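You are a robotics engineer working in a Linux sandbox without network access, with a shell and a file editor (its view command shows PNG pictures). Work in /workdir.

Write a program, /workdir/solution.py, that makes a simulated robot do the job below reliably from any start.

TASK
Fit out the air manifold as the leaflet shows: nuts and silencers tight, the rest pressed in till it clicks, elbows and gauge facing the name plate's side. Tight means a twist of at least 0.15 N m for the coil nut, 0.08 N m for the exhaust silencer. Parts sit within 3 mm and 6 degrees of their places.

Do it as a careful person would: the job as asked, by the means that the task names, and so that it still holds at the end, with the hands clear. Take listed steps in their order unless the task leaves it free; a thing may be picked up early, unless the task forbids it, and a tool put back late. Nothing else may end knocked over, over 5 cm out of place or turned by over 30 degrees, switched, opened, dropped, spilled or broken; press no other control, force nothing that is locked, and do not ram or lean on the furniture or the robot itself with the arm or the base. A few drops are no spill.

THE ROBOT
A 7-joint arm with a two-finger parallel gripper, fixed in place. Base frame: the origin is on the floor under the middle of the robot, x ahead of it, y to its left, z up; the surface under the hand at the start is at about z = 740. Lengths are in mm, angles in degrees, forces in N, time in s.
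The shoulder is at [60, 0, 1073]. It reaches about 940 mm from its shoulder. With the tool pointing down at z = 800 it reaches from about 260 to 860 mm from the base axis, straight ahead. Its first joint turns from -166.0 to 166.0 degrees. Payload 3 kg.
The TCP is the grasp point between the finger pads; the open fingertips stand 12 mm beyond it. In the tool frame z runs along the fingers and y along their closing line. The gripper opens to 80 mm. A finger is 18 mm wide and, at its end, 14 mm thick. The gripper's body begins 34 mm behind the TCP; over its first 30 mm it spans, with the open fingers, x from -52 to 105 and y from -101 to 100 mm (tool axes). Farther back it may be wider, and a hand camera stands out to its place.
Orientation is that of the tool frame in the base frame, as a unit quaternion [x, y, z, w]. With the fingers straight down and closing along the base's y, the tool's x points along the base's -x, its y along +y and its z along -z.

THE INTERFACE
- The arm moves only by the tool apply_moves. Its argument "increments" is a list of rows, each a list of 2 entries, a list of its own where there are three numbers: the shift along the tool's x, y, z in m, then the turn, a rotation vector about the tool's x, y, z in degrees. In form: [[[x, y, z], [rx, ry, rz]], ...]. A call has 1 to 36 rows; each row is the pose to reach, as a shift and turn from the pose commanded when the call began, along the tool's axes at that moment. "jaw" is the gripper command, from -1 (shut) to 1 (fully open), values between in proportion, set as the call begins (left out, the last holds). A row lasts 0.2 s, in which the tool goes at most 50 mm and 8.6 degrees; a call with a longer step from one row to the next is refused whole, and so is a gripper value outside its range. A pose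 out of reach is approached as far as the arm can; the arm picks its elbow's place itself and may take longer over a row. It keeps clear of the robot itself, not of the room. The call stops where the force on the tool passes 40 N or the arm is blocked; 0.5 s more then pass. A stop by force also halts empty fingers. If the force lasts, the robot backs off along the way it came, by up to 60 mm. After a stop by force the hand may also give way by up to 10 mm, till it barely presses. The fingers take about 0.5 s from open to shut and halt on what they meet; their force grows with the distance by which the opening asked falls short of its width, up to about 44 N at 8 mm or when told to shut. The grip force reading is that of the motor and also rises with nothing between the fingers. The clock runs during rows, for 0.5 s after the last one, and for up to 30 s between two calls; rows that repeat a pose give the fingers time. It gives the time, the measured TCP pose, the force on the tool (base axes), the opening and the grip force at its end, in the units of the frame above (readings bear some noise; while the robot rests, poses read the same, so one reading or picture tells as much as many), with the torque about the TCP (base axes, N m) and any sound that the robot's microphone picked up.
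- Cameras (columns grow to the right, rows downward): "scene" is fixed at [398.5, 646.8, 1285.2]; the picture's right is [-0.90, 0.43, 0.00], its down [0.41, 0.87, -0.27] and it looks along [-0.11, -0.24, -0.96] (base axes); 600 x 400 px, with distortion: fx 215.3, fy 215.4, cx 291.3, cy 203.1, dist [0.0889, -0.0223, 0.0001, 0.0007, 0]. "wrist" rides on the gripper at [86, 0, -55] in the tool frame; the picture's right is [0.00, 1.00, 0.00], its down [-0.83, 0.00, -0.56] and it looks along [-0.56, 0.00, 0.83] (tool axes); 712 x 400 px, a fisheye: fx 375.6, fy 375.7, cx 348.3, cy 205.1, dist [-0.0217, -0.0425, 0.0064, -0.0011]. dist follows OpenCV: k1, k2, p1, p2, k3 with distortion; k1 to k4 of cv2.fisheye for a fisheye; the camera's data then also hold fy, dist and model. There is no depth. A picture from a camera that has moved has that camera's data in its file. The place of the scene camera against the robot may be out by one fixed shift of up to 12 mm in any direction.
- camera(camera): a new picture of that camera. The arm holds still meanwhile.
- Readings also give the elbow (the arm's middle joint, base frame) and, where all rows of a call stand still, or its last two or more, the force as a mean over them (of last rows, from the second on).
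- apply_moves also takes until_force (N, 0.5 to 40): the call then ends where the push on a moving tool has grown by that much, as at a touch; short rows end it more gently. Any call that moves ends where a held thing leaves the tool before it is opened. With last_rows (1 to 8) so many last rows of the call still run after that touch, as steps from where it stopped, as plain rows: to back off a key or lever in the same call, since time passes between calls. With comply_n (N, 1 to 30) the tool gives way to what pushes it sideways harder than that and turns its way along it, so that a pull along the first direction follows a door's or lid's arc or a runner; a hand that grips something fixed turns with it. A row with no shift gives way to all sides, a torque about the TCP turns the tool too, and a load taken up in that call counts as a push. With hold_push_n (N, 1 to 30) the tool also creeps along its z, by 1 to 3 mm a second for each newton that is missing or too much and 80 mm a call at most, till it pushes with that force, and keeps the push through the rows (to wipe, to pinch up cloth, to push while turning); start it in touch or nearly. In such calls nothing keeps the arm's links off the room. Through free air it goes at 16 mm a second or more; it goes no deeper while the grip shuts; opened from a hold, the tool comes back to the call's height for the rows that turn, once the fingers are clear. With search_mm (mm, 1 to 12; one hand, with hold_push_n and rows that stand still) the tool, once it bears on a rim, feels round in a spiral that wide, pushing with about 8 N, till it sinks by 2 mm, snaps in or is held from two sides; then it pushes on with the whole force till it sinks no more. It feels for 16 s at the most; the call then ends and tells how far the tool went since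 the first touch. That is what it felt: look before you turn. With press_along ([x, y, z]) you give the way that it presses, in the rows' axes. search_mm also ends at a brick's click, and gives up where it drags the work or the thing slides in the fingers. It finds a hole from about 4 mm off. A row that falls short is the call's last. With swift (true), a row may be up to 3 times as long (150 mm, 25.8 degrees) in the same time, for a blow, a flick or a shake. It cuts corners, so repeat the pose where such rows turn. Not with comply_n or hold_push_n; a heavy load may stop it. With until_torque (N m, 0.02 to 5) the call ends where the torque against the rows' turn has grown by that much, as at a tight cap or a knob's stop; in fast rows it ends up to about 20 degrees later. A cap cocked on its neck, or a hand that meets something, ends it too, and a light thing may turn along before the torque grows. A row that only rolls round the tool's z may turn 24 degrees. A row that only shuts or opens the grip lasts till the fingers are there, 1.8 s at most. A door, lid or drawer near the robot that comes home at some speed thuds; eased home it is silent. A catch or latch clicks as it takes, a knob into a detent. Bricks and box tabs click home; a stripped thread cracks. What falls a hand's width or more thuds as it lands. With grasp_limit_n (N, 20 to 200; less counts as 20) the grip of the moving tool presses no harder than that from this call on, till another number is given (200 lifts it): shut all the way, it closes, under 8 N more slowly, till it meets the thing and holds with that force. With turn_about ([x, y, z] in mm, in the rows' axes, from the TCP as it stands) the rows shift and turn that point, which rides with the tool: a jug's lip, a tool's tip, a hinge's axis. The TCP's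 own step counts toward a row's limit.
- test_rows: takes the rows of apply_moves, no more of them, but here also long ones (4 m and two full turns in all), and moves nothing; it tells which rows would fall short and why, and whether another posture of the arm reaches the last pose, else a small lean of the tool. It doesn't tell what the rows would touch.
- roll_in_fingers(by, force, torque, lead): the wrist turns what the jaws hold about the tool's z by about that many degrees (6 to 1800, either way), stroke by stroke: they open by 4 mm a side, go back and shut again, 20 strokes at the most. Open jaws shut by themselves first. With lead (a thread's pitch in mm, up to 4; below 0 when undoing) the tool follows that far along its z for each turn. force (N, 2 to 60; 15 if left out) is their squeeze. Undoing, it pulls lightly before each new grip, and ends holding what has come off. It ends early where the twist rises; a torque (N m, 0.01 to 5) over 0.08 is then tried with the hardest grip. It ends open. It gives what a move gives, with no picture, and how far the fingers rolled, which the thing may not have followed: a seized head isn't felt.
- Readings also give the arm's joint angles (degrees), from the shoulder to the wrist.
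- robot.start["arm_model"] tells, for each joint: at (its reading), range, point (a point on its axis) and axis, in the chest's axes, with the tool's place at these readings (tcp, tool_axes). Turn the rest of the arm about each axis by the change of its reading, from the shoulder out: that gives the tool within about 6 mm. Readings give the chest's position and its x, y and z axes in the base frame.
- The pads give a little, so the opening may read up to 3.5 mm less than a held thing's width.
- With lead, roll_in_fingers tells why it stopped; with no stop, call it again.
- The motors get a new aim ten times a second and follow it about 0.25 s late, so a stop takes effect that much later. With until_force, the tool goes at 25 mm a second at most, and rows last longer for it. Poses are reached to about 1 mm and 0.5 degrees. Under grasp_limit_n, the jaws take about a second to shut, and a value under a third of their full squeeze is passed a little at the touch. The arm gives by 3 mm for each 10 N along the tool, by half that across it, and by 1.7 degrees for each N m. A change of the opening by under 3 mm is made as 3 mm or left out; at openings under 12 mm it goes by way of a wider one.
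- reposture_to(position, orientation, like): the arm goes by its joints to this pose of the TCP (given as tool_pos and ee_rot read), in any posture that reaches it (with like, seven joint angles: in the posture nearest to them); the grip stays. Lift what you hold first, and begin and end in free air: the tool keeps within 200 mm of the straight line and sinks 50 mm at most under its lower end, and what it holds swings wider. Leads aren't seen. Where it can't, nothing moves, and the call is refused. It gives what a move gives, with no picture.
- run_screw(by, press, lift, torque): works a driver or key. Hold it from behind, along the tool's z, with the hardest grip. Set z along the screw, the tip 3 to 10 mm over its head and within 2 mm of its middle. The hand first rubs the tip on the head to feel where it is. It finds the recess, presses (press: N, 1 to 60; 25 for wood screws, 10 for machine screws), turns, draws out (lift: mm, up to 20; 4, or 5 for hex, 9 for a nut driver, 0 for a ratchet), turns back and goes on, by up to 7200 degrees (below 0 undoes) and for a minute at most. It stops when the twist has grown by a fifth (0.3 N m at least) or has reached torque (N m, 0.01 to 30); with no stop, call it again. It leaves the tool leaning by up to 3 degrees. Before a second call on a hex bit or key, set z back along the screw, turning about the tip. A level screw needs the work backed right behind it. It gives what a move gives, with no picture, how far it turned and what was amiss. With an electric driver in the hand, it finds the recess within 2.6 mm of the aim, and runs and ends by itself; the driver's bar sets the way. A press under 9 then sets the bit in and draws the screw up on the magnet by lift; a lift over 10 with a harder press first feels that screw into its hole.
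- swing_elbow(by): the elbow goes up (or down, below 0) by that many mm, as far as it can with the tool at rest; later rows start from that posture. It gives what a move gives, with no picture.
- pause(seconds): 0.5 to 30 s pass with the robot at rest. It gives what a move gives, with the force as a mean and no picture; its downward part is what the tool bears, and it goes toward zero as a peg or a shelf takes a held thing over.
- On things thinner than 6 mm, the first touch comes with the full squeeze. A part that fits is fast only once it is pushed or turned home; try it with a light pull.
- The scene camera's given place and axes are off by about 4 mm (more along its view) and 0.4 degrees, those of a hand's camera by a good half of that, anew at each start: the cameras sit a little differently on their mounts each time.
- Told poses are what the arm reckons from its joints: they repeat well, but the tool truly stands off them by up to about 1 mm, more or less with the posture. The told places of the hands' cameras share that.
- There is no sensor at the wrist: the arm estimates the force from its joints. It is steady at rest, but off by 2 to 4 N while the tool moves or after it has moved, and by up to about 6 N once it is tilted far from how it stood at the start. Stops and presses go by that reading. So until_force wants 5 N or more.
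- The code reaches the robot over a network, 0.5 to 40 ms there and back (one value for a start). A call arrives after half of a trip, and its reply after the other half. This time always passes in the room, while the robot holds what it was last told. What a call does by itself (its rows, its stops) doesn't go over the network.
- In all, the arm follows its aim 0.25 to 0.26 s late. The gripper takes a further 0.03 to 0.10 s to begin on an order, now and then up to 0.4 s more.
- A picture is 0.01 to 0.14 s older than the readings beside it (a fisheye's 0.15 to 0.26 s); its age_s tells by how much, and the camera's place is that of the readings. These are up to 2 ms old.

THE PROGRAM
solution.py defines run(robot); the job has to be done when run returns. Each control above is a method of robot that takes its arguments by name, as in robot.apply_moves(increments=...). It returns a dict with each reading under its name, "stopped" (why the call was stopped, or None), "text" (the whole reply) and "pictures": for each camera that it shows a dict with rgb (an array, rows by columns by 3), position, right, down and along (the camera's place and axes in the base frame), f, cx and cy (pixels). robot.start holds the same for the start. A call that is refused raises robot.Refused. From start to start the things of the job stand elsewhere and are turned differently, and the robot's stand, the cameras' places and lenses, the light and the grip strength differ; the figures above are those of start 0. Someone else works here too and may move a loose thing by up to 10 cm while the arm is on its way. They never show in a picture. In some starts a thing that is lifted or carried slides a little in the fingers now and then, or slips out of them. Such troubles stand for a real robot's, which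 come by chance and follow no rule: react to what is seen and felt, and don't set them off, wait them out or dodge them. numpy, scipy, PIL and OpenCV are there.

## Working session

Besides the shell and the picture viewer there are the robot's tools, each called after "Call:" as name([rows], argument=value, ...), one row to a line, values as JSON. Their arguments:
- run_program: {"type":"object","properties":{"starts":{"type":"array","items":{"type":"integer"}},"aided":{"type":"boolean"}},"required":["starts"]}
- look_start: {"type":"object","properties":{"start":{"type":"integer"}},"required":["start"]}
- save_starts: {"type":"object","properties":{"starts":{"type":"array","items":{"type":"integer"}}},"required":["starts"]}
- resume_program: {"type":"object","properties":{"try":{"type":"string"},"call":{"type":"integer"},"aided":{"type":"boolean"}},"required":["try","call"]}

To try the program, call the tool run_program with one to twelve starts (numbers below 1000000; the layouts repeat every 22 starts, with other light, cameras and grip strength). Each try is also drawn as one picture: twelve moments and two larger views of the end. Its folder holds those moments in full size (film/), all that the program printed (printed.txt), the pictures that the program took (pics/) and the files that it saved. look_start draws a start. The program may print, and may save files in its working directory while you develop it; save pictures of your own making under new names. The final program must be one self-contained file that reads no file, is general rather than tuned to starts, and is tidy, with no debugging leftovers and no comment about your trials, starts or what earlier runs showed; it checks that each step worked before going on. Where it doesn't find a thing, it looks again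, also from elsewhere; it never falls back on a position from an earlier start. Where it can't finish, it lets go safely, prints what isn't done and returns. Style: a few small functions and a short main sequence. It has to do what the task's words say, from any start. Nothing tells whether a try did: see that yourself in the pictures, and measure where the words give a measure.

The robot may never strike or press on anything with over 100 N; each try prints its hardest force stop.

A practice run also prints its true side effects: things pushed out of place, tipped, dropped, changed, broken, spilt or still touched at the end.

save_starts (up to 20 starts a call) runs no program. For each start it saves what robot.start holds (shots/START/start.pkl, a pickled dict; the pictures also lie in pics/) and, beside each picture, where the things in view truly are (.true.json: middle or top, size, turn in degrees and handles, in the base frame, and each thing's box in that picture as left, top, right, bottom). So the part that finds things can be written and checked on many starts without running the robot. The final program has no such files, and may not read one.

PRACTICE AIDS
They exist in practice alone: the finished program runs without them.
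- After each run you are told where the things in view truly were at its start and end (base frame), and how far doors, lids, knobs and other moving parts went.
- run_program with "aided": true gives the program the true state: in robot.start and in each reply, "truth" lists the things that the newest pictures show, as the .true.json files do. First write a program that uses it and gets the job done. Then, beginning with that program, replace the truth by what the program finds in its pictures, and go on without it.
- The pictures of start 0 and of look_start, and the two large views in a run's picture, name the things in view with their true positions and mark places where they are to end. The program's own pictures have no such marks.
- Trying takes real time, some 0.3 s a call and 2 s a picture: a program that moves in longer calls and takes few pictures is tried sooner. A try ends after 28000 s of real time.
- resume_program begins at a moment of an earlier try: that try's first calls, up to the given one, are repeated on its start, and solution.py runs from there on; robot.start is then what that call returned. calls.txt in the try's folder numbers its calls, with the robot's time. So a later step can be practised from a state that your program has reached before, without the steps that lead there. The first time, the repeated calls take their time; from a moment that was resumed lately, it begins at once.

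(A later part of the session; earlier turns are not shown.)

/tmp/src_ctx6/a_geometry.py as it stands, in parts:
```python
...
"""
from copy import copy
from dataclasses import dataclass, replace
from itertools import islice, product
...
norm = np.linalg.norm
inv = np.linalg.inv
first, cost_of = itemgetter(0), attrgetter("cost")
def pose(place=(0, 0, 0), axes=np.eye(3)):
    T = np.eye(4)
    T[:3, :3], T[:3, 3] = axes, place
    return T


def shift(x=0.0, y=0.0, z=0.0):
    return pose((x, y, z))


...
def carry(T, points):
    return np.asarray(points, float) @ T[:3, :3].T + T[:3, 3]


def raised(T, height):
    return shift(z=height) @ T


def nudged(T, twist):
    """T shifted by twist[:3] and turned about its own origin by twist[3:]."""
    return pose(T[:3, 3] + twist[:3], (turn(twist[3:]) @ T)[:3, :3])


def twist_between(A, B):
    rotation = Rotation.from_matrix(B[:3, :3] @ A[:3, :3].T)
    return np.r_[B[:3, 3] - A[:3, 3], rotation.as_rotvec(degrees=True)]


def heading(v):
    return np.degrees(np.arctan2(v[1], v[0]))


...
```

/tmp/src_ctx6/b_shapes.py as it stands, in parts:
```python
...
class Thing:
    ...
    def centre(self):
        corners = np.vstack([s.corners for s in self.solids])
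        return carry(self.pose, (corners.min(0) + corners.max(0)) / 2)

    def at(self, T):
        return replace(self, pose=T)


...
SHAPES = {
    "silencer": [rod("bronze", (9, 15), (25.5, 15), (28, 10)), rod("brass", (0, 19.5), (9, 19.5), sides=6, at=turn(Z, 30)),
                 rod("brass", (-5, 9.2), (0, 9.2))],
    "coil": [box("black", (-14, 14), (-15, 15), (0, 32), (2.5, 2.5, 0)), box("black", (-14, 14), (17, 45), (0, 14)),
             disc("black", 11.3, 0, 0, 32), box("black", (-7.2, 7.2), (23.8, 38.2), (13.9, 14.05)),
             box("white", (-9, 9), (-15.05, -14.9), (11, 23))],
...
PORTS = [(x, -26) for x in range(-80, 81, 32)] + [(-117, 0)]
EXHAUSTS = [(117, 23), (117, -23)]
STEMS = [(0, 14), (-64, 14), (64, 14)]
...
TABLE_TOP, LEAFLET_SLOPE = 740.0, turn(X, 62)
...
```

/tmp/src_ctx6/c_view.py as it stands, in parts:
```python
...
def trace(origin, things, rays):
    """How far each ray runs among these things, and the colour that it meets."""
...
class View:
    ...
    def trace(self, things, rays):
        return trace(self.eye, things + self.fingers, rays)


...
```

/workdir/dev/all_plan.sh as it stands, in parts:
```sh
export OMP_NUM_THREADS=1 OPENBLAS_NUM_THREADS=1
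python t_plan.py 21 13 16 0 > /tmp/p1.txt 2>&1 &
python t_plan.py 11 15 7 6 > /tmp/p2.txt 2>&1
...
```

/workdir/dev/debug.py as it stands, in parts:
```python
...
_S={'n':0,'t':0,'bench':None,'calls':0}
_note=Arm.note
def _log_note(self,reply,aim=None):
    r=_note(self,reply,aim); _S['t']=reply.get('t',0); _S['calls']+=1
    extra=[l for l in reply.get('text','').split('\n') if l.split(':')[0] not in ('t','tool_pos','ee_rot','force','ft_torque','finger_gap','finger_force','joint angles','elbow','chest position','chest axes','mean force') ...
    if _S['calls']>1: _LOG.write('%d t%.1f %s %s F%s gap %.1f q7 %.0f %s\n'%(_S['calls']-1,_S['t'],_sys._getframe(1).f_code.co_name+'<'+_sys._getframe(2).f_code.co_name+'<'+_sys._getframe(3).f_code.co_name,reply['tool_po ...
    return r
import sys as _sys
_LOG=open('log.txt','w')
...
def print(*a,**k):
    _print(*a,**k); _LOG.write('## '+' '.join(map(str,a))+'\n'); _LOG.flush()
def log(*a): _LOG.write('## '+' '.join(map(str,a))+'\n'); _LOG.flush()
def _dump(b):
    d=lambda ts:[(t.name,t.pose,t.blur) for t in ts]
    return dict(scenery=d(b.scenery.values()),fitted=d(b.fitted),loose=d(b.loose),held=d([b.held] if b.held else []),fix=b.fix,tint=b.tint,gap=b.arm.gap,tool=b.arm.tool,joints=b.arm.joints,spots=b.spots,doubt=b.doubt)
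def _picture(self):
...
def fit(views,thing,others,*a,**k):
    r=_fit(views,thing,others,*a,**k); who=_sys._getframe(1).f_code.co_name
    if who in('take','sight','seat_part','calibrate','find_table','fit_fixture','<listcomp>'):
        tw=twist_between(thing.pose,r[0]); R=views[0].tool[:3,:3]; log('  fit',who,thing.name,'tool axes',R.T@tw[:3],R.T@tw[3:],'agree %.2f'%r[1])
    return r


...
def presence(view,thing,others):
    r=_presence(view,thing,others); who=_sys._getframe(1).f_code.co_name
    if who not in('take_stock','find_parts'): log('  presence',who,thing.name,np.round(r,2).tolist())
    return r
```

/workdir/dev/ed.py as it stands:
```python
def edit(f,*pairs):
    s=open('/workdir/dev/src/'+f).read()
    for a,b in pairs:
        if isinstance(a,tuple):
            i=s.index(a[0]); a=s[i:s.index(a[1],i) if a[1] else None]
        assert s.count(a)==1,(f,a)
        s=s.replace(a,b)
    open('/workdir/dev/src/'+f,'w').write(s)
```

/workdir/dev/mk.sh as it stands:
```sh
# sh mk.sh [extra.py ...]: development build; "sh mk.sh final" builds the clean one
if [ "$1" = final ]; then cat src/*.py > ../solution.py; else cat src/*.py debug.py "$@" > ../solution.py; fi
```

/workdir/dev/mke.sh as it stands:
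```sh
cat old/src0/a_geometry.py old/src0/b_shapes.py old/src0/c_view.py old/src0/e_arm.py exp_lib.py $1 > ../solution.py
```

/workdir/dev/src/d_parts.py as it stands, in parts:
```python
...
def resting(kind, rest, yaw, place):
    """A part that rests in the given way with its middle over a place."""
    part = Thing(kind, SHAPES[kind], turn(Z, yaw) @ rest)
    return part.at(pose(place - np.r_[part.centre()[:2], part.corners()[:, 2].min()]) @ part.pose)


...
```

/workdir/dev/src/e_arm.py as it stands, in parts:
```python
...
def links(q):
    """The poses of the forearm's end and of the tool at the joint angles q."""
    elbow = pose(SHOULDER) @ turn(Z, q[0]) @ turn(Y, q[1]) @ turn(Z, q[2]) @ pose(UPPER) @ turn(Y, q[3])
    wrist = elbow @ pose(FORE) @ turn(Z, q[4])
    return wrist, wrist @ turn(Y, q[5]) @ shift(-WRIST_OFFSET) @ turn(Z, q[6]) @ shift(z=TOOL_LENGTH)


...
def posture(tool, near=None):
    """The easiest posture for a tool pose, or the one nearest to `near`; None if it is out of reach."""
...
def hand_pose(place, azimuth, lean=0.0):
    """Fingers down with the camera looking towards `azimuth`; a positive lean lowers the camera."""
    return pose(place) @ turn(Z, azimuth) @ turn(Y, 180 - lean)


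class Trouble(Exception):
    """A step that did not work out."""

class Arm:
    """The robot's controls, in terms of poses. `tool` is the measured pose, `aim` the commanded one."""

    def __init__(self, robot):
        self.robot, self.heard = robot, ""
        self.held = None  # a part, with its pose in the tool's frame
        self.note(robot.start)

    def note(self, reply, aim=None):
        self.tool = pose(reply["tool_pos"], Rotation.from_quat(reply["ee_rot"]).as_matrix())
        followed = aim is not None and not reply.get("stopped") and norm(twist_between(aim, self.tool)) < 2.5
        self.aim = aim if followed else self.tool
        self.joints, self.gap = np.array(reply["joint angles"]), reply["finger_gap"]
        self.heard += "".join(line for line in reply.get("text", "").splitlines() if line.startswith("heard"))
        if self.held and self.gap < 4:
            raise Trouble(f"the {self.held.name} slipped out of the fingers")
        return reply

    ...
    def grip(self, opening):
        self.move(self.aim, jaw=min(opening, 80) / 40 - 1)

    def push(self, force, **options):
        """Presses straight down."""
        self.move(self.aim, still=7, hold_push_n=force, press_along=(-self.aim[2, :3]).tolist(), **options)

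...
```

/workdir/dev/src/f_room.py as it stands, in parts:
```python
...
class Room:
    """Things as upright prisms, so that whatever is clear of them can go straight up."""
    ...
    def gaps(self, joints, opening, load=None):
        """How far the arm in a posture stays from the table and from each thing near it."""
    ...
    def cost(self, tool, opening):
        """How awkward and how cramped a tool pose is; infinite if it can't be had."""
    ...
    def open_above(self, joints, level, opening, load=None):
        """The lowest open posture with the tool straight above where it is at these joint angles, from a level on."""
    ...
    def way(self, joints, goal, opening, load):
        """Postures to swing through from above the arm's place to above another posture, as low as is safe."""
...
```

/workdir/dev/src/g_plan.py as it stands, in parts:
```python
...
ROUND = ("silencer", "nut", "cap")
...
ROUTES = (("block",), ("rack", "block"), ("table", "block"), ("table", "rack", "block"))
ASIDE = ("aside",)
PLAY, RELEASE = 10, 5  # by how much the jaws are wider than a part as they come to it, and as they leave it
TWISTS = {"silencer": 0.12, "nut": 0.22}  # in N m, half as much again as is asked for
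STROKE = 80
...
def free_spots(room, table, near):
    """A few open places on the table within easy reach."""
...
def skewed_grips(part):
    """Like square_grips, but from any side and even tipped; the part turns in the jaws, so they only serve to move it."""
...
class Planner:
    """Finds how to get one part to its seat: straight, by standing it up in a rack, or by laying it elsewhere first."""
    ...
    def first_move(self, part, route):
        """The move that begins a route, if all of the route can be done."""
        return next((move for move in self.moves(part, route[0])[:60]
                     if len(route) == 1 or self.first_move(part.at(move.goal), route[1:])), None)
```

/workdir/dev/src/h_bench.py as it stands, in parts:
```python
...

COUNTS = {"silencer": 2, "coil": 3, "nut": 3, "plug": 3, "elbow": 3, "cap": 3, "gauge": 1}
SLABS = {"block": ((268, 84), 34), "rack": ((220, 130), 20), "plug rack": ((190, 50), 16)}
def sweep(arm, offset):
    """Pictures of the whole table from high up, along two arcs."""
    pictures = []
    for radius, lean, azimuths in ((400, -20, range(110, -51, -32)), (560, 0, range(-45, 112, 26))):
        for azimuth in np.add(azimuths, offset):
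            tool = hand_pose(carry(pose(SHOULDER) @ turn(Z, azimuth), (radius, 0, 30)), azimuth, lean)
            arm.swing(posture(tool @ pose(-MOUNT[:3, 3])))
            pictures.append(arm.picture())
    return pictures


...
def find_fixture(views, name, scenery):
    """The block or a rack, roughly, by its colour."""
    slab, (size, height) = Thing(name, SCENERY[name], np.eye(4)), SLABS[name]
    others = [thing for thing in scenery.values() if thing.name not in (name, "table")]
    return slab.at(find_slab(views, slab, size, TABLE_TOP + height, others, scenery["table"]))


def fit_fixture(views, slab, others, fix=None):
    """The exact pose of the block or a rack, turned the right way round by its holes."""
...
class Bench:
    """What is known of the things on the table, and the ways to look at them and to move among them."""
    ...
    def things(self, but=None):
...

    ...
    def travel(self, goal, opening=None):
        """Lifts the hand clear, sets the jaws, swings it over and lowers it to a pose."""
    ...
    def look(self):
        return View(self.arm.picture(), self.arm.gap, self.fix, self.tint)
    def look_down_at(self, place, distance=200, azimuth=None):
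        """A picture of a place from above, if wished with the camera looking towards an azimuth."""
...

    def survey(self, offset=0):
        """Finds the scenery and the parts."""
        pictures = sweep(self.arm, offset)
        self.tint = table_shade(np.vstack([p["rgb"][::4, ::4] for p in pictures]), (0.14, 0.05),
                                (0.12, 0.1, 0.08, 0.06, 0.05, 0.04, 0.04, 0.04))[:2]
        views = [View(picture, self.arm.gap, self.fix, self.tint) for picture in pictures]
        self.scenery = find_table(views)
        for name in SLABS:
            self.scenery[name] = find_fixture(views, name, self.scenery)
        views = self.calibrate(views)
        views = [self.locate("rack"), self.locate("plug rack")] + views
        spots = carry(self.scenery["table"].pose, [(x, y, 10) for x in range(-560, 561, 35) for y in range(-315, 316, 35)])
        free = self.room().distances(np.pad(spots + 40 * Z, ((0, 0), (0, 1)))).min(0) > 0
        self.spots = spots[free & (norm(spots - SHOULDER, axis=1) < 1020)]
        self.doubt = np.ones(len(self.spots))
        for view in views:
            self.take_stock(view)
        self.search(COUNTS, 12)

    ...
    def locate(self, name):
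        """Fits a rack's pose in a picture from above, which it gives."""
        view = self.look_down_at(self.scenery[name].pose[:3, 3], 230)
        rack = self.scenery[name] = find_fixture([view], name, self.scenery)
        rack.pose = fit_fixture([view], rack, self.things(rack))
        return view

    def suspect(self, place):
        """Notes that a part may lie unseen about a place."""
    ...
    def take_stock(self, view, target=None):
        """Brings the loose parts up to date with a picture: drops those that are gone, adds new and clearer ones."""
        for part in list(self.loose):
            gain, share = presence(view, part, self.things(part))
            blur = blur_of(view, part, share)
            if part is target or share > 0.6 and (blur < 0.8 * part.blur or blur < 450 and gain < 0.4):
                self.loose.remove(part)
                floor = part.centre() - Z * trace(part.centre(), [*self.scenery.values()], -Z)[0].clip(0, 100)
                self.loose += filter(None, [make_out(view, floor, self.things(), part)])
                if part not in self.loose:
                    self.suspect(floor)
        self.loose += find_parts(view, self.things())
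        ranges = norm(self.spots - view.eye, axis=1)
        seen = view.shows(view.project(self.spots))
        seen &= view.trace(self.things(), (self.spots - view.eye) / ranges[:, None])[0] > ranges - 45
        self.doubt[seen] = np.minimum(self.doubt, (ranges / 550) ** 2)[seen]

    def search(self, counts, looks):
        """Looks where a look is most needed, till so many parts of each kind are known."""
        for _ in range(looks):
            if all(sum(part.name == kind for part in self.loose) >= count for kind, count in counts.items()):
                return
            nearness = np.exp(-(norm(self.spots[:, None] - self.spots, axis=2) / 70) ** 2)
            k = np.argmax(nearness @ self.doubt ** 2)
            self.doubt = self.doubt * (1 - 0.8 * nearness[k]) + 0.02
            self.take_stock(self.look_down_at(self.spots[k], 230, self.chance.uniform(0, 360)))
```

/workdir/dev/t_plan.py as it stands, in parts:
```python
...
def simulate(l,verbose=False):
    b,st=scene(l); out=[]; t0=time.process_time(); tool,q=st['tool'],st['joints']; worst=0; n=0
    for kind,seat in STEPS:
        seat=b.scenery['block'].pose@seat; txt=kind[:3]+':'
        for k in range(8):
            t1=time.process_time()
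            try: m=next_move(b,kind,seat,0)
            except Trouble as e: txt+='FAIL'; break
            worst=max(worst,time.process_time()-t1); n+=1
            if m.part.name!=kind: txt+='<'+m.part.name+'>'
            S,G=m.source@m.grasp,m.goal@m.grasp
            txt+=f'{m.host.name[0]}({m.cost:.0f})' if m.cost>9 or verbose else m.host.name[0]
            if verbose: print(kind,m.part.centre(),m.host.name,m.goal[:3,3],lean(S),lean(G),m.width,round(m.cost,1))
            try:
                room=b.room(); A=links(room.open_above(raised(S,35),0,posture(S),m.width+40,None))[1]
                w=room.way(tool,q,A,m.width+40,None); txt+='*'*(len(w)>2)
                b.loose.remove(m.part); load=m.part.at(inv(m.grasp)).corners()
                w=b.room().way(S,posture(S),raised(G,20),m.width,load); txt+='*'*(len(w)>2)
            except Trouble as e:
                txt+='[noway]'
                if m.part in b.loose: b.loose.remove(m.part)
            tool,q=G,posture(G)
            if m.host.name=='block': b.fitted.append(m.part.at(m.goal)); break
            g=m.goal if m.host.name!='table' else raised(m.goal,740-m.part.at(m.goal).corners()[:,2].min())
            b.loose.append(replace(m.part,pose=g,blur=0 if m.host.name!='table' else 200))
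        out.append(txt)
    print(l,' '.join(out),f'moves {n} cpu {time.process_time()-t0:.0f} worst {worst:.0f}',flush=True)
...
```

```bash
cd /workdir/dev && python - <<'E'
from ed import edit
edit('a_geometry.py',('from copy import copy\n','from collections import Counter\n'))
edit('e_arm.py',('''class Arm:''','''class Slip(Trouble):
    """A part that has left the fingers."""


class Arm:'''),('raise Trouble(f"the {self.held.name} slipped','raise Slip(f"the {self.held.name} slipped'))
edit('h_bench.py',
('''COUNTS = {"silencer": 2, "coil": 3, "nut": 3, "plug": 3, "elbow": 3, "cap": 3, "gauge": 1}''','''COUNTS = Counter(silencer=2, coil=3, nut=3, plug=3, elbow=3, cap=3, gauge=1)'''),
('''    pictures = []
''','''    pictures = []
    arm.move(raised(arm.aim, max(980 - arm.aim[2, 3], 0)))
'''),
('self.search(COUNTS, 12)','self.search(12)'),
('def survey(self, offset=0)','def survey(self, offset)'),
('''        """Fits a rack's pose in a picture from above, which it gives."""
        view = self.look_down_at(self.scenery[name].pose[:3, 3], 230)
        rack = self.scenery[name] = find_fixture([view], name, self.scenery)
        rack.pose = fit_fixture([view], rack, self.things(rack))
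        return view
''','''        """Fits the pose of a rack or the block in a picture from above, which it gives."""
        slab = self.scenery[name]
        view = self.look_down_at(slab.pose[:3, 3], 230)
        before, slab.pose = slab.pose, find_fixture([view], name, self.scenery).pose
        try:
            slab.pose, slab.blur = fit_fixture([view], slab, self.things(slab)), 0
        finally:
            for part in self.fitted if name == "block" else ():
                part.pose = slab.pose @ inv(before) @ part.pose
        return view
'''),
('''                floor = part.centre() - Z * trace(part.centre(), [*self.scenery.values()], -Z)[0].clip(0, 100)
''','''                floor = part.centre()
                floor[2] = max(floor[2] - trace(floor, self.scenery.values(), -Z)[0], TABLE_TOP)
'''),
(('    def search(','            nearness'),'''    def missing(self):
        return COUNTS - Counter(part.name for part in self.fitted + self.loose)

    def search(self, looks):
        """Looks where a look is most needed, till all the parts are known."""
        for _ in range(looks):
            if not self.missing():
                return
'''))
E
cat > src/i_job.py <<'E'
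# ---------------------------------------------------------------- choosing the next move

# The leaflet's steps: each part and its seat on the block.
STEPS = ([("silencer", shift(*at)) for at in EXHAUSTS]
         + [("coil", shift(*at)) for at in STEMS]
         + [("nut", shift(*at, 32)) for at in STEMS]
         + [("plug", shift(x, y + 31, 14)) for x, y in STEMS]
         + [("elbow", shift(*at)) for at in PORTS[0:6:2]]
         + [("cap", shift(*at)) for at in PORTS[1:6:2]]
         + [("gauge", shift(*PORTS[6]))])


def is_urgent(bench, part):
    """Whether a part lies on the block, or so near it that the hand will hardly get at it when its turn comes."""
    block, last = bench.scenery["block"], max(k for k, (kind, _) in enumerate(STEPS) if kind == part.name)
    offset = abs(carry(inv(block.pose), part.centre())[:2])
    if (offset < (134, 42)).all() or (offset > (220, 170)).any():
        return offset[0] < 134 and offset[1] < 42
    room = Room([*bench.scenery.values()] + [Thing(kind, SHAPES[kind], block.pose @ seat) for kind, seat in STEPS[:last]])
    grips = ((posture(tool), width) for tool, _, _, width in islice(skewed_grips(part), 650))
    return last > len(bench.fitted) and not any(q is not None and room.gaps(q, w + PLAY)[1:].min() > 8 for q, w in grips)


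def best_move(bench, kind, seat, whim):
    """The first move of the shortest route for any part of a kind; but what is or will be in the way goes first."""
    parts = [part for part in bench.loose if part.name == kind]
    urgent = [part for part in bench.loose if whim < 5 and is_urgent(bench, part)]
    near = [other for other in bench.loose if any(0 < norm(other.centre() - part.centre()) < 130 for part in parts)]
    planners = {part: Planner(part, seat, bench.room(part), bench.scenery, lambda: whim * bench.chance.random())
                for part in parts + urgent + near}
    for candidates, route in [*product([[part for part in urgent if part in parts]], ROUTES), (urgent, ASIDE),
                              *product([parts], ROUTES), (parts, ASIDE), (near, ASIDE)]:
        moves = list(filter(None, (planners[part].first_move(part, route) for part in candidates)))
        if moves:
            return min(moves, key=lambda move: move.cost + min(move.part.blur, 600) / 30)
    return None


def next_move(bench, kind, seat, whim):
    """The best next move, planned on a close look at the part that it moves; `whim` lets chance into the choice."""
    for _ in range(8):
        if all(part.name != kind for part in bench.loose):
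            bench.search(20)
        parts = [part for part in bench.loose if part.name == kind]
        move = best_move(bench, kind, bench.scenery["block"].pose @ seat, whim)
        doubtful = move.part if move else max(parts, key=attrgetter("blur"), default=None)
        if not doubtful or doubtful.blur <= 260:
            break
        bench.take_stock(bench.look_down_at(doubtful.centre()), doubtful)
        doubtful.blur = min(doubtful.blur, 260)
    if not move:
        raise Trouble(f"no {kind} can be brought to its seat" if parts else f"no {kind} was found")
    return move


# ---------------------------------------------------------------- handling the parts

# How far above its seat a part meets the rim of its hole, and where it comes to bear before it is made fast.
ENTRY = {"silencer": (5, 4.3), "coil": (41, 0), "nut": (9, 7.5), "plug": (8, 1.5),
         "elbow": (14, 1.6), "cap": (14, 1.6), "gauge": (14, 1.6)}
PITCH = 1.2


def bearing(move):
    return ENTRY[move.part.name][1] if move.host.name == "block" else 0


def take(bench, move):
    """Checks from just above that the part still lies there, and grips it."""
    arm, part, planned = bench.arm, move.part, move.source @ move.grasp
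    before, opening = part.pose, min(move.width + 40, 80)
    bench.travel(links(bench.room().open_above(posture(planned), planned[2, 3] + 35, opening))[1], opening)
    bench.take_stock(bench.look(), part)
    if part not in bench.loose:
        raise Trouble(f"the {part.name} does not lie as it did")
    source = part.pose @ inv(before) @ move.source
    tool = pose((source @ move.grasp)[:3, 3], planned[:3, :3])
    if part.name not in ROUND or abs(source[2, 2]) < 0.9:
        tool = nudged(tool, twist_between(move.source, source) * (0, 0, 0, 0, 0, 1))
    if np.isinf(bench.room(part).cost(tool, move.width + PLAY)):
        raise Trouble(f"there is no room to grip the {part.name}")
    arm.move(raised(tool, arm.aim[2, 3] - tool[2, 3]), jaw=(move.width + PLAY) / 40 - 1)
    part.blur = np.inf
    if not arm.move(tool, step=5, until_force=7) and arm.tool[2, 3] > tool[2, 3] + 4:
        raise Trouble(f"the hand met something on its way to the {part.name}")
    arm.grip(0)
    if arm.gap < 5 or move.host.name != "table" and not -4 < arm.gap - move.width < 2:
        arm.grip(move.width + PLAY)
        raise Trouble(f"the {part.name} was not gripped as meant")
    bench.loose.remove(part)
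    arm.held = part.at(inv(nudged(tool, twist_between(tool, arm.tool) * (1, 1, 1, 0, 0, 0))) @ source)


def sight(bench, move):
    """Sees from just above where the hole lies and how the part sits in the fingers; gives the part's goal."""
    view, host, held = bench.look(), move.host, bench.arm.held
    T, agreement = max((fit([view], held.at(raised(view.tool @ held.pose, -slide)), bench.things(),
                            (1.5, 0.5, 1, 0.5, 3, 0.5), (6, 4, 2, 2), view.tool[:3, :3]) for slide in (0, 4, 8, -4)),
                       key=itemgetter(1))
    if agreement < 0.2:
        raise Trouble(f"the {held.name} does not sit in the fingers as meant")
    held.pose = inv(view.tool) @ T
    seen, agreement = fit([view], host, bench.things(host) + [held.at(T)], (1.5, 1.5, 0.7, 0.05, 0.05, 0.4), (6, 4, 2, 2))
    if agreement < 0.15:
        host.blur = np.inf
        raise Trouble(f"the {host.name} is not where it was")
    return seen @ inv(host.pose) @ move.goal


def insert(bench, move):
    """Lowers the held part into its hole, feeling round for it if it bears on the rim; gives the part's goal."""
    arm, rim = bench.arm, ENTRY[move.part.name][0]
    bench.travel(raised(move.goal @ inv(arm.held.pose), rim + 10))
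    goal = sight(bench, move)
    tool = goal @ inv(arm.held.pose)
    if np.isinf(bench.room().cost(raised(tool, 1), arm.gap)):
        raise Trouble(f"there is no room to set the {move.part.name} in")
    arm.move(raised(tool, rim + 5), still=1)
    arm.heard = ""
    arm.move(raised(tool, -2 if move.host.name == "block" else 1), step=3, until_force=6)
    if arm.tool[2, 3] > tool[2, 3] + bearing(move) + 3.5:
        arm.push(10, search_mm=5)
    if arm.tool[2, 3] > tool[2, 3] + bearing(move) + 3.5:
        raise Trouble(f"the {move.part.name} did not go into its hole")
    return goal


def press_home(arm):
    for force in (18, 26, 30, 30, None):
        if "snap" in arm.heard or "click" in arm.heard:
            return
        if force is None:
            raise Trouble(f"the {arm.held.name} did not click")
        arm.push(force)


def screw_tight(arm, move, goal):
    """Turns stroke by stroke till the twist is reached, with the hand following the part down its thread."""
    kind, seated = move.part.name, goal @ inv(arm.held.pose)
    seated = hand_pose(np.r_[goal[:2, 3], seated[2, 3]], heading(-seated[:3, 0]))
    arm.held = None
    for stroke in range(1, 60):
        reply = arm.note(arm.robot.roll_in_fingers(by=STROKE, force=45, lead=PITCH, torque=TWISTS[kind]))
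        if "rose to the torque" in reply["text"]:
            return
        if arm.gap < move.width:
            break
        arm.move(raised(seated, max(bearing(move) - stroke * STROKE / 360 * PITCH, 0)))
    raise Trouble(f"the {kind} did not take its thread")


def let_go(arm, width):
    """Opens the jaws a little and lifts the hand straight off."""
    arm.held = None
    if arm.gap < width + 3:
        arm.grip(width + RELEASE)
    arm.move(raised(arm.aim, 45), step=10)


def seat_part(bench, move):
    """Puts the held part on the block, makes it fast, and checks in a picture that it sits there."""
    arm, kind = bench.arm, move.part.name
    goal = insert(bench, move)
    if kind in TWISTS:
        screw_tight(arm, move, goal)
    elif kind != "coil":
        press_home(arm)
    let_go(arm, move.width)
    view, part = bench.look(), move.part.at(goal)
    part.pose, _ = fit([view], part, bench.things(), (0.5, 0.5, 3, 1, 1, 5), (6, 4, 2, 2))
    if presence(view, part, bench.things())[0] < 0.15:
        raise Trouble(f"the {kind} is not in its seat")
    bench.fitted.append(part.at(move.goal))


def stand_in_rack(bench, move):
    goal = insert(bench, move)
    bench.loose.append(replace(move.part, pose=goal, blur=0))
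    let_go(bench.arm, move.width)


def lay_down(bench, tool):
    """Sets the held part on the table from a tool pose."""
    arm = bench.arm
    bench.travel(raised(tool, 15))
    arm.move(tool, step=3, until_force=6)
    bench.loose.append(arm.held.at(arm.tool @ arm.held.pose))
    let_go(arm, arm.gap)


def free_the_hand(bench):
    """Lays a part that is still held down where there is room."""
    arm = bench.arm
    if arm.held and arm.gap >= 4:
        room, part = bench.room(), arm.held.at(arm.tool @ arm.held.pose)
        tools = [resting(part.name, part.pose, yaw, spot + drop * Z).pose @ inv(arm.held.pose) for drop in (1, 8, 16, 30)
                 for spot in free_spots(room, bench.scenery["table"], part.centre()) for yaw in range(0, 360, 30)]
        lay_down(bench, min(tools, key=lambda T: room.cost(T, arm.gap + RELEASE) + T[2, 3] / 2 + bench.chance.random()))
    arm.held = None


def recover(bench, move):
    """Makes up for what went wrong in the last move, if anything: frees the hand and finds what has gone astray."""
    free_the_hand(bench)
    if move and move.part.name in bench.missing():
        bench.suspect(bench.arm.tool[:3, 3])
        if move.host.name != "table" and norm((bench.arm.tool - move.goal @ move.grasp)[:2, 3]) < 10:
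            part = replace(move.part, pose=raised(move.goal, bearing(move)), blur=0)
            bench.loose.append(part)
            bench.take_stock(bench.look_down_at(part.centre()), part)
    for name in SLABS:
        if bench.scenery[name].blur:
            bench.locate(name)
    bench.search(6)


# ---------------------------------------------------------------- the job

def get_bearings(bench):
    for offset in (0, 13):
        try:
            return bench.survey(offset)
        except Trouble as trouble:
            print(f"Looking again: {trouble}.")
    raise Trouble("the bench could not be made out")


def fit_part(bench, kind, seat):
    """Brings a part of a kind to a seat, move by move, looking and planning anew after each move and each mishap."""
    move, whim = None, 0
    while whim < 12:
        try:
            recover(bench, move)
            move = next_move(bench, kind, seat, whim)
            take(bench, move)
            if move.host.name == "block":
                return seat_part(bench, move)
            if move.host.name == "table":
                lay_down(bench, move.goal @ inv(bench.arm.held.pose))
            else:
                stand_in_rack(bench, move)
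            whim += 0.3
        except (Trouble, bench.arm.robot.Refused) as trouble:
            print(f"Trying again: {trouble}.")
            whim += 0.3 if isinstance(trouble, Slip) else 1
    raise Trouble(f"the {kind} could not be fitted")


def withdraw(bench):
    try:
        free_the_hand(bench)
    except (Trouble, bench.arm.robot.Refused) as trouble:
        print(f"Letting go here: {trouble}.")
        let_go(bench.arm, bench.arm.gap)
    bench.arm.move(raised(bench.arm.aim, 80))


def run(robot):
    bench = Bench(Arm(robot))
    try:
        get_bearings(bench)
        for kind, seat in STEPS:
            fit_part(bench, kind, seat)
        print("The manifold is fitted out.")
    except (Trouble, robot.Refused) as trouble:
        print(f"Stopped: {trouble}. Not fitted: {', '.join(kind for kind, _ in STEPS[len(bench.fitted):])}.")
    withdraw(bench)
E
python - <<'E'
s=open('debug.py').read()
s=s.replace("held=d([b.held] if b.held else [])","held=d([b.arm.held] if b.arm.held else [])")
s=s.replace('''    r=_note(self,reply,aim); _S['t']''','''    _S['t']''').replace('''_LOG.flush()
    return r
import sys''','''_LOG.flush()
    return _note(self,reply,aim)
import sys''')
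s=s.replace("if who in('take','sight','seat_part','calibrate','find_table','fit_fixture','<listcomp>'):","if who in('sight','seat_part','calibrate','<genexpr>'):")
s=s.replace("if who not in('take_stock','find_parts')","if who not in('take_stock',)")
s+='''_make_out=make_out
def make_out(view,place,others,known=None):
    before=known and known.pose; r=_make_out(view,place,others,known)
    if known and _sys._getframe(2).f_code.co_name!='survey' and (r is not known or _sys._getframe(2).f_code.co_name=='take'):
        log('  make_out',known.name,place,'->',('same',twist_between(before,r.pose)) if r is known else r and (r.name,r.centre(),r.pose[2,:3]))
    elif r and not known and _S['bench'].spots is not None and _sys._getframe(3).f_code.co_name!='survey': log('  found',r.name,r.centre(),r.pose[2,:3])
    return r
_run=run
def run(robot):
    try: _run(robot)
    finally:
        _pk.dump(_dump(_S['bench']),open('final.pkl','wb')); print('end t',_S['t'],'cpu',round(_time.process_time()),'calls',_S['calls'])
'''
open('debug.py','w').write(s)
s=open('t_plan.py').read()
s=s.replace("seat=b.scenery['block'].pose@seat; txt","txt").replace("A=links(room.open_above(raised(S,35),0,posture(S),m.width+40,None))[1]","A=room.open_above(posture(S),S[2,3]+35,m.width+40)")
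s=s.replace("room.way(tool,q,A,m.width+40,None)","room.way(q,A,m.width+40,None)").replace("b.room().way(S,posture(S),raised(G,20),m.width,load)","b.room().way(posture(S),posture(raised(G,20)),m.width,load)")
open('t_plan.py','w').write(s)
E
export OMP_NUM_THREADS=1 OPENBLAS_NUM_THREADS=1
(timeout 570 python t_plan.py 14 6 21 0 2 & timeout 570 python t_plan.py 11 15 7 13 16; wait) 2>&1 | cut -c1-260
```

```text
14 sil:rb sil:rb coi:b coi:b coi:b nut:b nut:b nut:b plu:p(12)b plu:t(10)p(12)b plu:t(12)p(12)b elb:r(11)b elb:tr(12)b elb:tr(12)b cap:r(9)b cap:rb cap:t(10)rb gau:rb moves 35 cpu 64 worst 12
11 sil:<nut>t<elbow>ttrb sil:trb coi:b coi:b coi:b nut:b nut:b nut:b plu:p(12)b plu:p(13)b plu:t(13)p(12)b elb:r(12)b elb:r(11)b elb:t(11)r(12)b cap:rb cap:rb cap:r(9)b gau:t(12)r(9)b moves 37 cpu 85 worst 15
6 sil:trb sil:trb coi:b coi:b coi:b nut:b nut:b nut:t*b plu:p(14)b plu:p(17)b plu:p(16)b elb:r(20)b elb:tr(12)b elb:tr(13)b cap:r(10)b cap:r(10)b cap:tr(9)b gau:rb moves 36 cpu 93 worst 15
15 sil:<cap>trb sil:trb coi:b coi:b coi:b nut:b nut:b nut:t(11)b plu:p(11)b plu:p(12)b plu:t(9)p(11)b elb:r(11)b elb:tr(12)b elb:tr(11)b cap:rb cap:rb cap:trb gau:r(9)b moves 37 cpu 130 worst 24
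21 sil:trb sil:trb coi:b coi:b coi:b nut:b nut:b nut:b plu:p(12)b plu:t(12)p(12)b plu:t(15)p(12)b elb:r(11)b elb:r(11)b elb:tr(11)b cap:rb cap:r(10)b cap:tr(18)b gau:r(9)b moves 36 cpu 72 worst 10
0 sil:trb sil:ttrb coi:b coi:b coi:b nut:b nut:b nut:b plu:p(13)b plu:p(16)b plu:t(11)p(12)b elb:r(13)b elb:r(13)b elb:t(14)r(12)b cap:r(9)b cap:r(9)b cap:rb gau:rb moves 35 cpu 82 worst 15
7 sil:trb sil:trb coi:b coi:b coi:b nut:b nut:b nut:b(10) plu:p(12)b plu:p(13)b plu:p(12)b elb:t(11)r(12)b elb:t(12)r(12)b elb:tr(12)b cap:rb cap:r(9)b cap:r(10)b gau:t(11)rb moves 36 cpu 101 worst 14
2 sil:rb sil:trb coi:b coi:b coi:b nut:b nut:b nut:b plu:p(12)b plu:p(16)b plu:t*p(16)b elb:r(11)b elb:r(13)b elb:tr(11)b cap:rb cap:rb cap:trb gau:t(11)rb moves 35 cpu 79 worst 14
13 sil:<gauge>trb sil:tr(10)b coi:b coi:b coi:b nut:b nut:b nut:b plu:p(14)b plu:tp(16)b plu:t(14)p(11)b elb:r(11)b elb:r(11)b elb:t(11)r(11)b cap:rb cap:rb cap:tr(9)b gau:rb moves 36 cpu 75 worst 10
16 sil:rb sil:rb coi:b coi:b coi:b nut:b nut:b nut:b plu:p(12)b plu:p(15)b plu:t(12)p(14)b elb:r(11)b elb:r(11)b elb:t(15)r(11)b cap:rb cap:r(10)b cap:trb gau:tr(9)b moves 34 cpu 88 worst 12
```

```bash
cd /workdir/dev && sh mk.sh && python -c "
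import ast;ast.parse(open('../solution.py').read())" && python -m pyflakes ../solution.py 2>&1 | head
```

```text
python3.13: No module named pyflakes
```

Call:
run_program(starts=[66,68,72,80], aided=true)

```text
start 66: the program ran to its end; ended at 2729 s after 1146 calls; force stops 0; side effects: none; picture: runs/017_start66/film.png
truly, at the start (base frame, mm): manifold block middle [475.0, 332.0, 777.0], turned -42.0 degrees; solenoid coil middle [819.0, -17.0, 756.0], turned -111.0 degrees; solenoid coil middle [484.0, 164.0, 756.0], turned -170.0 degrees; solenoid coil middle [725.0, -45.0, 756.0], turned -166.0 degrees; coil nut middle [740.0, 363.0, 746.0], turned 96.0 degrees; coil plug middle [885.0, 271.0, 753.0], turned 83.0 degrees; elbow fitting middle [290.0, 440.0, 747.0], turned 149.0 degrees; blanking cap middle [340.0, 722.0, 747.0], turned 71.0 degrees; coil nut middle [616.0, 178.0, 746.0], turned -101.0 degrees; coil plug middle [535.0, 17.0, 753.0], turned -17.0 degrees; elbow fitting middle [301.0, 810.0, 747.0], turned -144.0 degrees; blanking cap middle [162.0, 485.0, 747.0], turned -19.0 degrees; coil nut middle [744.0, 30.0, 746.0], turned 70.0 degrees; coil plug middle [570.0, 431.0, 753.0], turned 135.0 degrees; elbow fitting middle [218.0, 395.0, 747.0], turned 91.0 degrees; blanking cap middle [126.0, 445.0, 747.0], turned -77.0 degrees
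truly, at the end (base frame, mm): manifold block middle [475.0, 331.0, 777.0], turned -42.0 degrees; solenoid coil middle [542.0, 309.0, 790.0], turned -42.0 degrees; solenoid coil middle [495.0, 352.0, 790.0], turned -42.0 degrees; solenoid coil middle [447.0, 395.0, 790.0], turned -42.0 degrees; coil nut middle [532.0, 298.0, 812.0], turned 146.0 degrees; coil plug middle [579.0, 169.0, 757.0], turned 66.0 degrees; elbow fitting middle [290.0, 440.0, 747.0], turned 149.0 degrees; blanking cap middle [340.0, 722.0, 747.0], turned 71.0 degrees; coil nut middle [484.0, 341.0, 812.0], turned -34.0 degrees; coil plug middle [507.0, 366.0, 798.0], turned -43.0 degrees; elbow fitting middle [301.0, 810.0, 747.0], turned -144.0 degrees; blanking cap middle [162.0, 485.0, 747.0], turned -19.0 degrees; coil nut middle [437.0, 384.0, 812.0], turned -178.0 degrees; coil plug middle [647.0, 56.0, 753.0], turned -155.0 degrees; elbow fitting middle [218.0, 395.0, 747.0], turned 91.0 degrees; blanking cap middle [126.0, 445.0, 747.0], turned -77.0 degrees
survey 88.1 cpu 37 fix [-1.  -0.2 -0.8  0.1  0.1  0.1] parts 18 {}
Trying again: the silencer did not go into its hole.
Trying again: the plug slipped out of the fingers.
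Trying again: the plug does not lie as it did.
Trying again: the plug did not go into its hole.
Trying again: the plug did not go into its hole.
Trying again: the plug did not go into its hole.
Trying again: the plug did not go into its hole.
Trying again: the plug did not go into its hole.
Trying again: the plug did not go into its hole.
Trying again: there is no room to set the plug in.
Trying again: the plug did not go into its hole.
Trying again: the plug did not go into its hole.
Trying again: the plug did not go into its hole.
Trying again: the plug did not go into its hole.
Trying again: the plug slipped out of the fingers.
Trying again: the plug slipped out of the fingers.
Trying again: the plug did not go into its hole.
Trying again: the plug slipped out of the fingers.
Trying again: the plug did not go into its hole.
Trying again: the plug did not go into its hole.
Trying again: the plug did not go into its hole.
Trying again: the plug slipped out of the fingers.
Trying again: it found no way there; nothing moved.
Stopped: the plug could not be fitted. Not fitted: plug, plug, elbow, elbow, elbow, cap, cap, cap, gauge.
end t 2729.1 cpu 215 calls 1146

start 68: the program ran to its end; ended at 1810 s after 673 calls; force stops 0; side effects: none; picture: runs/017_start68/film.png
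truly, at the start (base frame, mm): manifold block middle [565.0, 120.0, 777.0], turned -90.0 degrees; solenoid coil middle [320.0, 65.0, 756.0], turned -126.0 degrees; solenoid coil middle [360.0, -35.0, 756.0], turned -135.0 degrees; solenoid coil middle [419.0, -296.0, 756.0], turned 28.0 degrees; coil nut middle [477.0, 201.0, 746.0], turned 42.0 degrees; coil plug middle [743.0, -155.0, 753.0], turned -57.0 degrees; elbow fitting middle [331.0, 451.0, 747.0], turned -144.0 degrees; blanking cap middle [717.0, 446.0, 747.0], turned 129.0 degrees; coil nut middle [478.0, 141.0, 746.0], turned 112.0 degrees; coil plug middle [400.0, 85.0, 753.0], turned 44.0 degrees; elbow fitting middle [623.0, 316.0, 747.0], turned -129.0 degrees; blanking cap middle [286.0, 261.0, 747.0], turned -65.0 degrees; coil nut middle [662.0, -372.0, 746.0], turned -178.0 degrees; coil plug middle [348.0, -138.0, 753.0], turned -117.0 degrees; elbow fitting middle [690.0, 525.0, 747.0], turned 53.0 degrees; blanking cap middle [406.0, 303.0, 747.0], turned 68.0 degrees
truly, at the end (base frame, mm): manifold block middle [564.0, 119.0, 777.0], turned -90.0 degrees; solenoid coil middle [593.0, 119.0, 790.0], turned -90.0 degrees; solenoid coil middle [594.0, 183.0, 790.0], turned -90.0 degrees; solenoid coil middle [593.0, 55.0, 790.0], turned -90.0 degrees; coil nut middle [578.0, 119.0, 812.0], turned -38.0 degrees; coil plug middle [743.0, -155.0, 753.0], turned -57.0 degrees; blanking cap middle [717.0, 446.0, 747.0], turned 129.0 degrees; coil nut middle [578.0, 183.0, 812.0], turned -132.0 degrees; coil plug middle [385.0, -17.0, 755.0], turned 65.0 degrees; elbow fitting middle [623.0, 316.0, 747.0], turned -129.0 degrees; blanking cap middle [286.0, 261.0, 747.0], turned -65.0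 degrees; coil nut middle [578.0, 55.0, 812.0], turned -16.0 degrees; coil plug middle [612.0, 119.0, 798.0], turned -90.0 degrees; elbow fitting middle [690.0, 525.0, 747.0], turned 53.0 degrees; pressure gauge middle [666.0, 402.0, 750.0], turned -13.0 degrees; exhaust silencer middle [587.0, 2.0, 786.0], turned -30.0 degrees
survey 107.5 cpu 39 fix [ 0.4  2.1  2.1 -0.   0.3 -0.1] parts 18 {}
Trying again: there is no room to grip the silencer.
Trying again: the nut does not lie as it did.
Trying again: the nut was not gripped as meant.
Trying again: the nut slipped out of the fingers.
Trying again: the plug did not go into its hole.
Trying again: the plug slipped out of the fingers.
Trying again: it found no way there; nothing moved.
Trying again: it found no way there; nothing moved.
Trying again: it found no way there; nothing moved.
Trying again: it found no way there; nothing moved.
Trying again: it found no way there; nothing moved.
Trying again: it found no way there; nothing moved.
Trying again: it found no way there; nothing moved.
Trying again: it found no way there; nothing moved.
Trying again: it found no way there; nothing moved.
Trying again: it found no way there; nothing moved.
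Trying again: it found no way there; nothing moved.
Trying again: it found no way there; nothing moved.
Stopped: the plug could not be fitted. Not fitted: plug, plug, elbow, elbow, elbow, cap, cap, cap, gauge.
Letting go here: it found no way there; nothing moved.
end t 1810.3 cpu 114 calls 661

start 72: the program ran to its end; ended at 2357 s after 943 calls; force stops 0; side effects: none; picture: runs/017_start72/film.png
truly, at the start (base frame, mm): manifold block middle [473.0, 433.0, 777.0], turned -38.0 degrees; solenoid coil middle [385.0, 126.0, 756.0], turned 6.0 degrees; solenoid coil middle [689.0, 309.0, 756.0], turned -112.0 degrees; solenoid coil middle [665.0, 17.0, 756.0], turned 79.0 degrees; coil nut middle [529.0, 90.0, 746.0], turned 177.0 degrees; coil plug middle [494.0, -2.0, 753.0], turned -58.0 degrees; elbow fitting middle [207.0, 470.0, 747.0], turned -99.0 degrees; blanking cap middle [69.0, 504.0, 747.0], turned -22.0 degrees; coil nut middle [822.0, 316.0, 746.0], turned 67.0 degrees; coil plug middle [386.0, 301.0, 753.0], turned 13.0 degrees; elbow fitting middle [220.0, 806.0, 747.0], turned 97.0 degrees; blanking cap middle [283.0, 440.0, 747.0], turned -143.0 degrees; coil nut middle [463.0, 291.0, 746.0], turned -102.0 degrees; coil plug middle [675.0, 103.0, 753.0], turned -49.0 degrees; elbow fitting middle [403.0, 350.0, 747.0], turned -132.0 degrees; blanking cap middle [229.0, 251.0, 747.0], turned 21.0 degrees
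truly, at the end (base frame, mm): manifold block middle [472.0, 431.0, 777.0], turned -38.0 degrees; solenoid coil middle [540.0, 415.0, 790.0], turned -38.0 degrees; solenoid coil middle [440.0, 494.0, 790.0], turned -39.0 degrees; solenoid coil middle [490.0, 454.0, 790.0], turned -38.0 degrees; coil nut middle [481.0, 442.0, 812.0], turned -60.0 degrees; coil plug middle [502.0, 470.0, 798.0], turned -38.0 degrees; elbow fitting middle [207.0, 470.0, 747.0], turned -99.0 degrees; blanking cap middle [69.0, 504.0, 747.0], turned -22.0 degrees; coil nut middle [531.0, 403.0, 812.0], turned 173.0 degrees; coil plug middle [535.0, 42.0, 757.0], turned -69.0 degrees; elbow fitting middle [220.0, 806.0, 747.0], turned 97.0 degrees; blanking cap middle [283.0, 440.0, 747.0], turned -143.0 degrees; coil plug middle [675.0, 103.0, 753.0], turned -49.0 degrees; elbow fitting middle [403.0, 350.0, 747.0], turned -132.0 degrees; blanking cap middle [229.0, 251.0, 747.0], turned 21.0 degrees; pressure gauge middle [-13.0, 587.0, 750.0], turned 15.0 degrees
survey 83.8 cpu 36 fix [-0.3 -0.7  6.7 -0.1 -0.2  0. ] parts 18 {}
Trying again: the silencer does not lie as it did.
Trying again: the plug did not go into its hole.
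Trying again: the plug did not go into its hole.
Trying again: the plug did not go into its hole.
Trying again: the plug did not go into its hole.
Trying again: the plug did not go into its hole.
Trying again: the plug did not go into its hole.
Trying again: the plug did not go into its hole.
Trying again: the plug does not lie as it did.
Trying again: the plug does not lie as it did.
Trying again: the plug did not go into its hole.
Trying again: the plug did not go into its hole.
Trying again: the plug did not go into its hole.
Stopped: the plug could not be fitted. Not fitted: plug, plug, elbow, elbow, elbow, cap, cap, cap, gauge.
end t 2356.6 cpu 170 calls 944

start 80: the program ran to its end; ended at 1857 s after 663 calls; force stops 0; side effects: none; picture: runs/017_start80/film.png
truly, at the start (base frame, mm): manifold block middle [615.0, 478.0, 777.0], turned -42.0 degrees; solenoid coil middle [589.0, 129.0, 756.0], turned 0.0 degrees; solenoid coil middle [757.0, 91.0, 756.0], turned 177.0 degrees; solenoid coil middle [537.0, 384.0, 756.0], turned 15.0 degrees; coil nut middle [688.0, 10.0, 746.0], turned 124.0 degrees; coil plug middle [853.0, 110.0, 753.0], turned -179.0 degrees; elbow fitting middle [480.0, 665.0, 747.0], turned 31.0 degrees; blanking cap middle [222.0, 744.0, 747.0], turned 100.0 degrees; coil nut middle [434.0, 322.0, 746.0], turned -114.0 degrees; coil plug middle [565.0, 310.0, 753.0], turned 124.0 degrees; elbow fitting middle [436.0, 777.0, 747.0], turned 37.0 degrees; blanking cap middle [229.0, 433.0, 747.0], turned -23.0 degrees; coil nut middle [498.0, 248.0, 746.0], turned -92.0 degrees; coil plug middle [833.0, 326.0, 753.0], turned -88.0 degrees; elbow fitting middle [490.0, 444.0, 747.0], turned -39.0 degrees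; blanking cap middle [408.0, 411.0, 747.0], turned -128.0 degrees
truly, at the end (base frame, mm): manifold block middle [615.0, 477.0, 777.0], turned -42.0 degrees; solenoid coil middle [682.0, 456.0, 790.0], turned -42.0 degrees; solenoid coil middle [587.0, 542.0, 790.0], turned -42.0 degrees; solenoid coil middle [635.0, 499.0, 790.0], turned -42.0 degrees; coil nut middle [672.0, 445.0, 812.0], turned -116.0 degrees; elbow fitting middle [480.0, 665.0, 747.0], turned 31.0 degrees; blanking cap middle [222.0, 744.0, 747.0], turned 100.0 degrees; coil nut middle [577.0, 530.0, 812.0], turned -54.0 degrees; coil plug middle [508.0, 350.0, 756.0], turned -102.0 degrees; elbow fitting middle [436.0, 777.0, 747.0], turned 37.0 degrees; blanking cap middle [229.0, 433.0, 747.0], turned -23.0 degrees; coil nut middle [624.0, 487.0, 812.0], turned 0.0 degrees; coil plug middle [833.0, 326.0, 753.0], turned -88.0 degrees; elbow fitting middle [490.0, 444.0, 747.0], turned -39.0 degrees; blanking cap middle [408.0, 411.0, 747.0], turned -128.0 degrees; pressure gauge middle [305.0, 456.0, 750.0], turned 39.0 degrees
survey 83.9 cpu 32 fix [-0.3  1.6  4.4 -0.   0.2  0.1] parts 18 {}
Trying again: the silencer does not lie as it did.
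Trying again: the coil does not lie as it did.
Trying again: the plug did not go into its hole.
Trying again: the plug slipped out of the fingers.
Trying again: the plug slipped out of the fingers.
Trying again: the plug does not lie as it did.
Trying again: the plug does not lie as it did.
Trying again: the plug does not lie as it did.
Trying again: the plug does not lie as it did.
Trying again: the plug does not lie as it did.
Trying again: the plug does not lie as it did.
Trying again: the plug does not lie as it did.
Trying again: the plug does not lie as it did.
Trying again: the plug does not lie as it did.
Trying again: the plug does not lie as it did.
Trying again: the plug does not lie as it did.
Stopped: the plug could not be fitted. Not fitted: plug, plug, plug, elbow, elbow, elbow, cap, cap, cap, gauge.
end t 1857.2 cpu 126 calls 664
```

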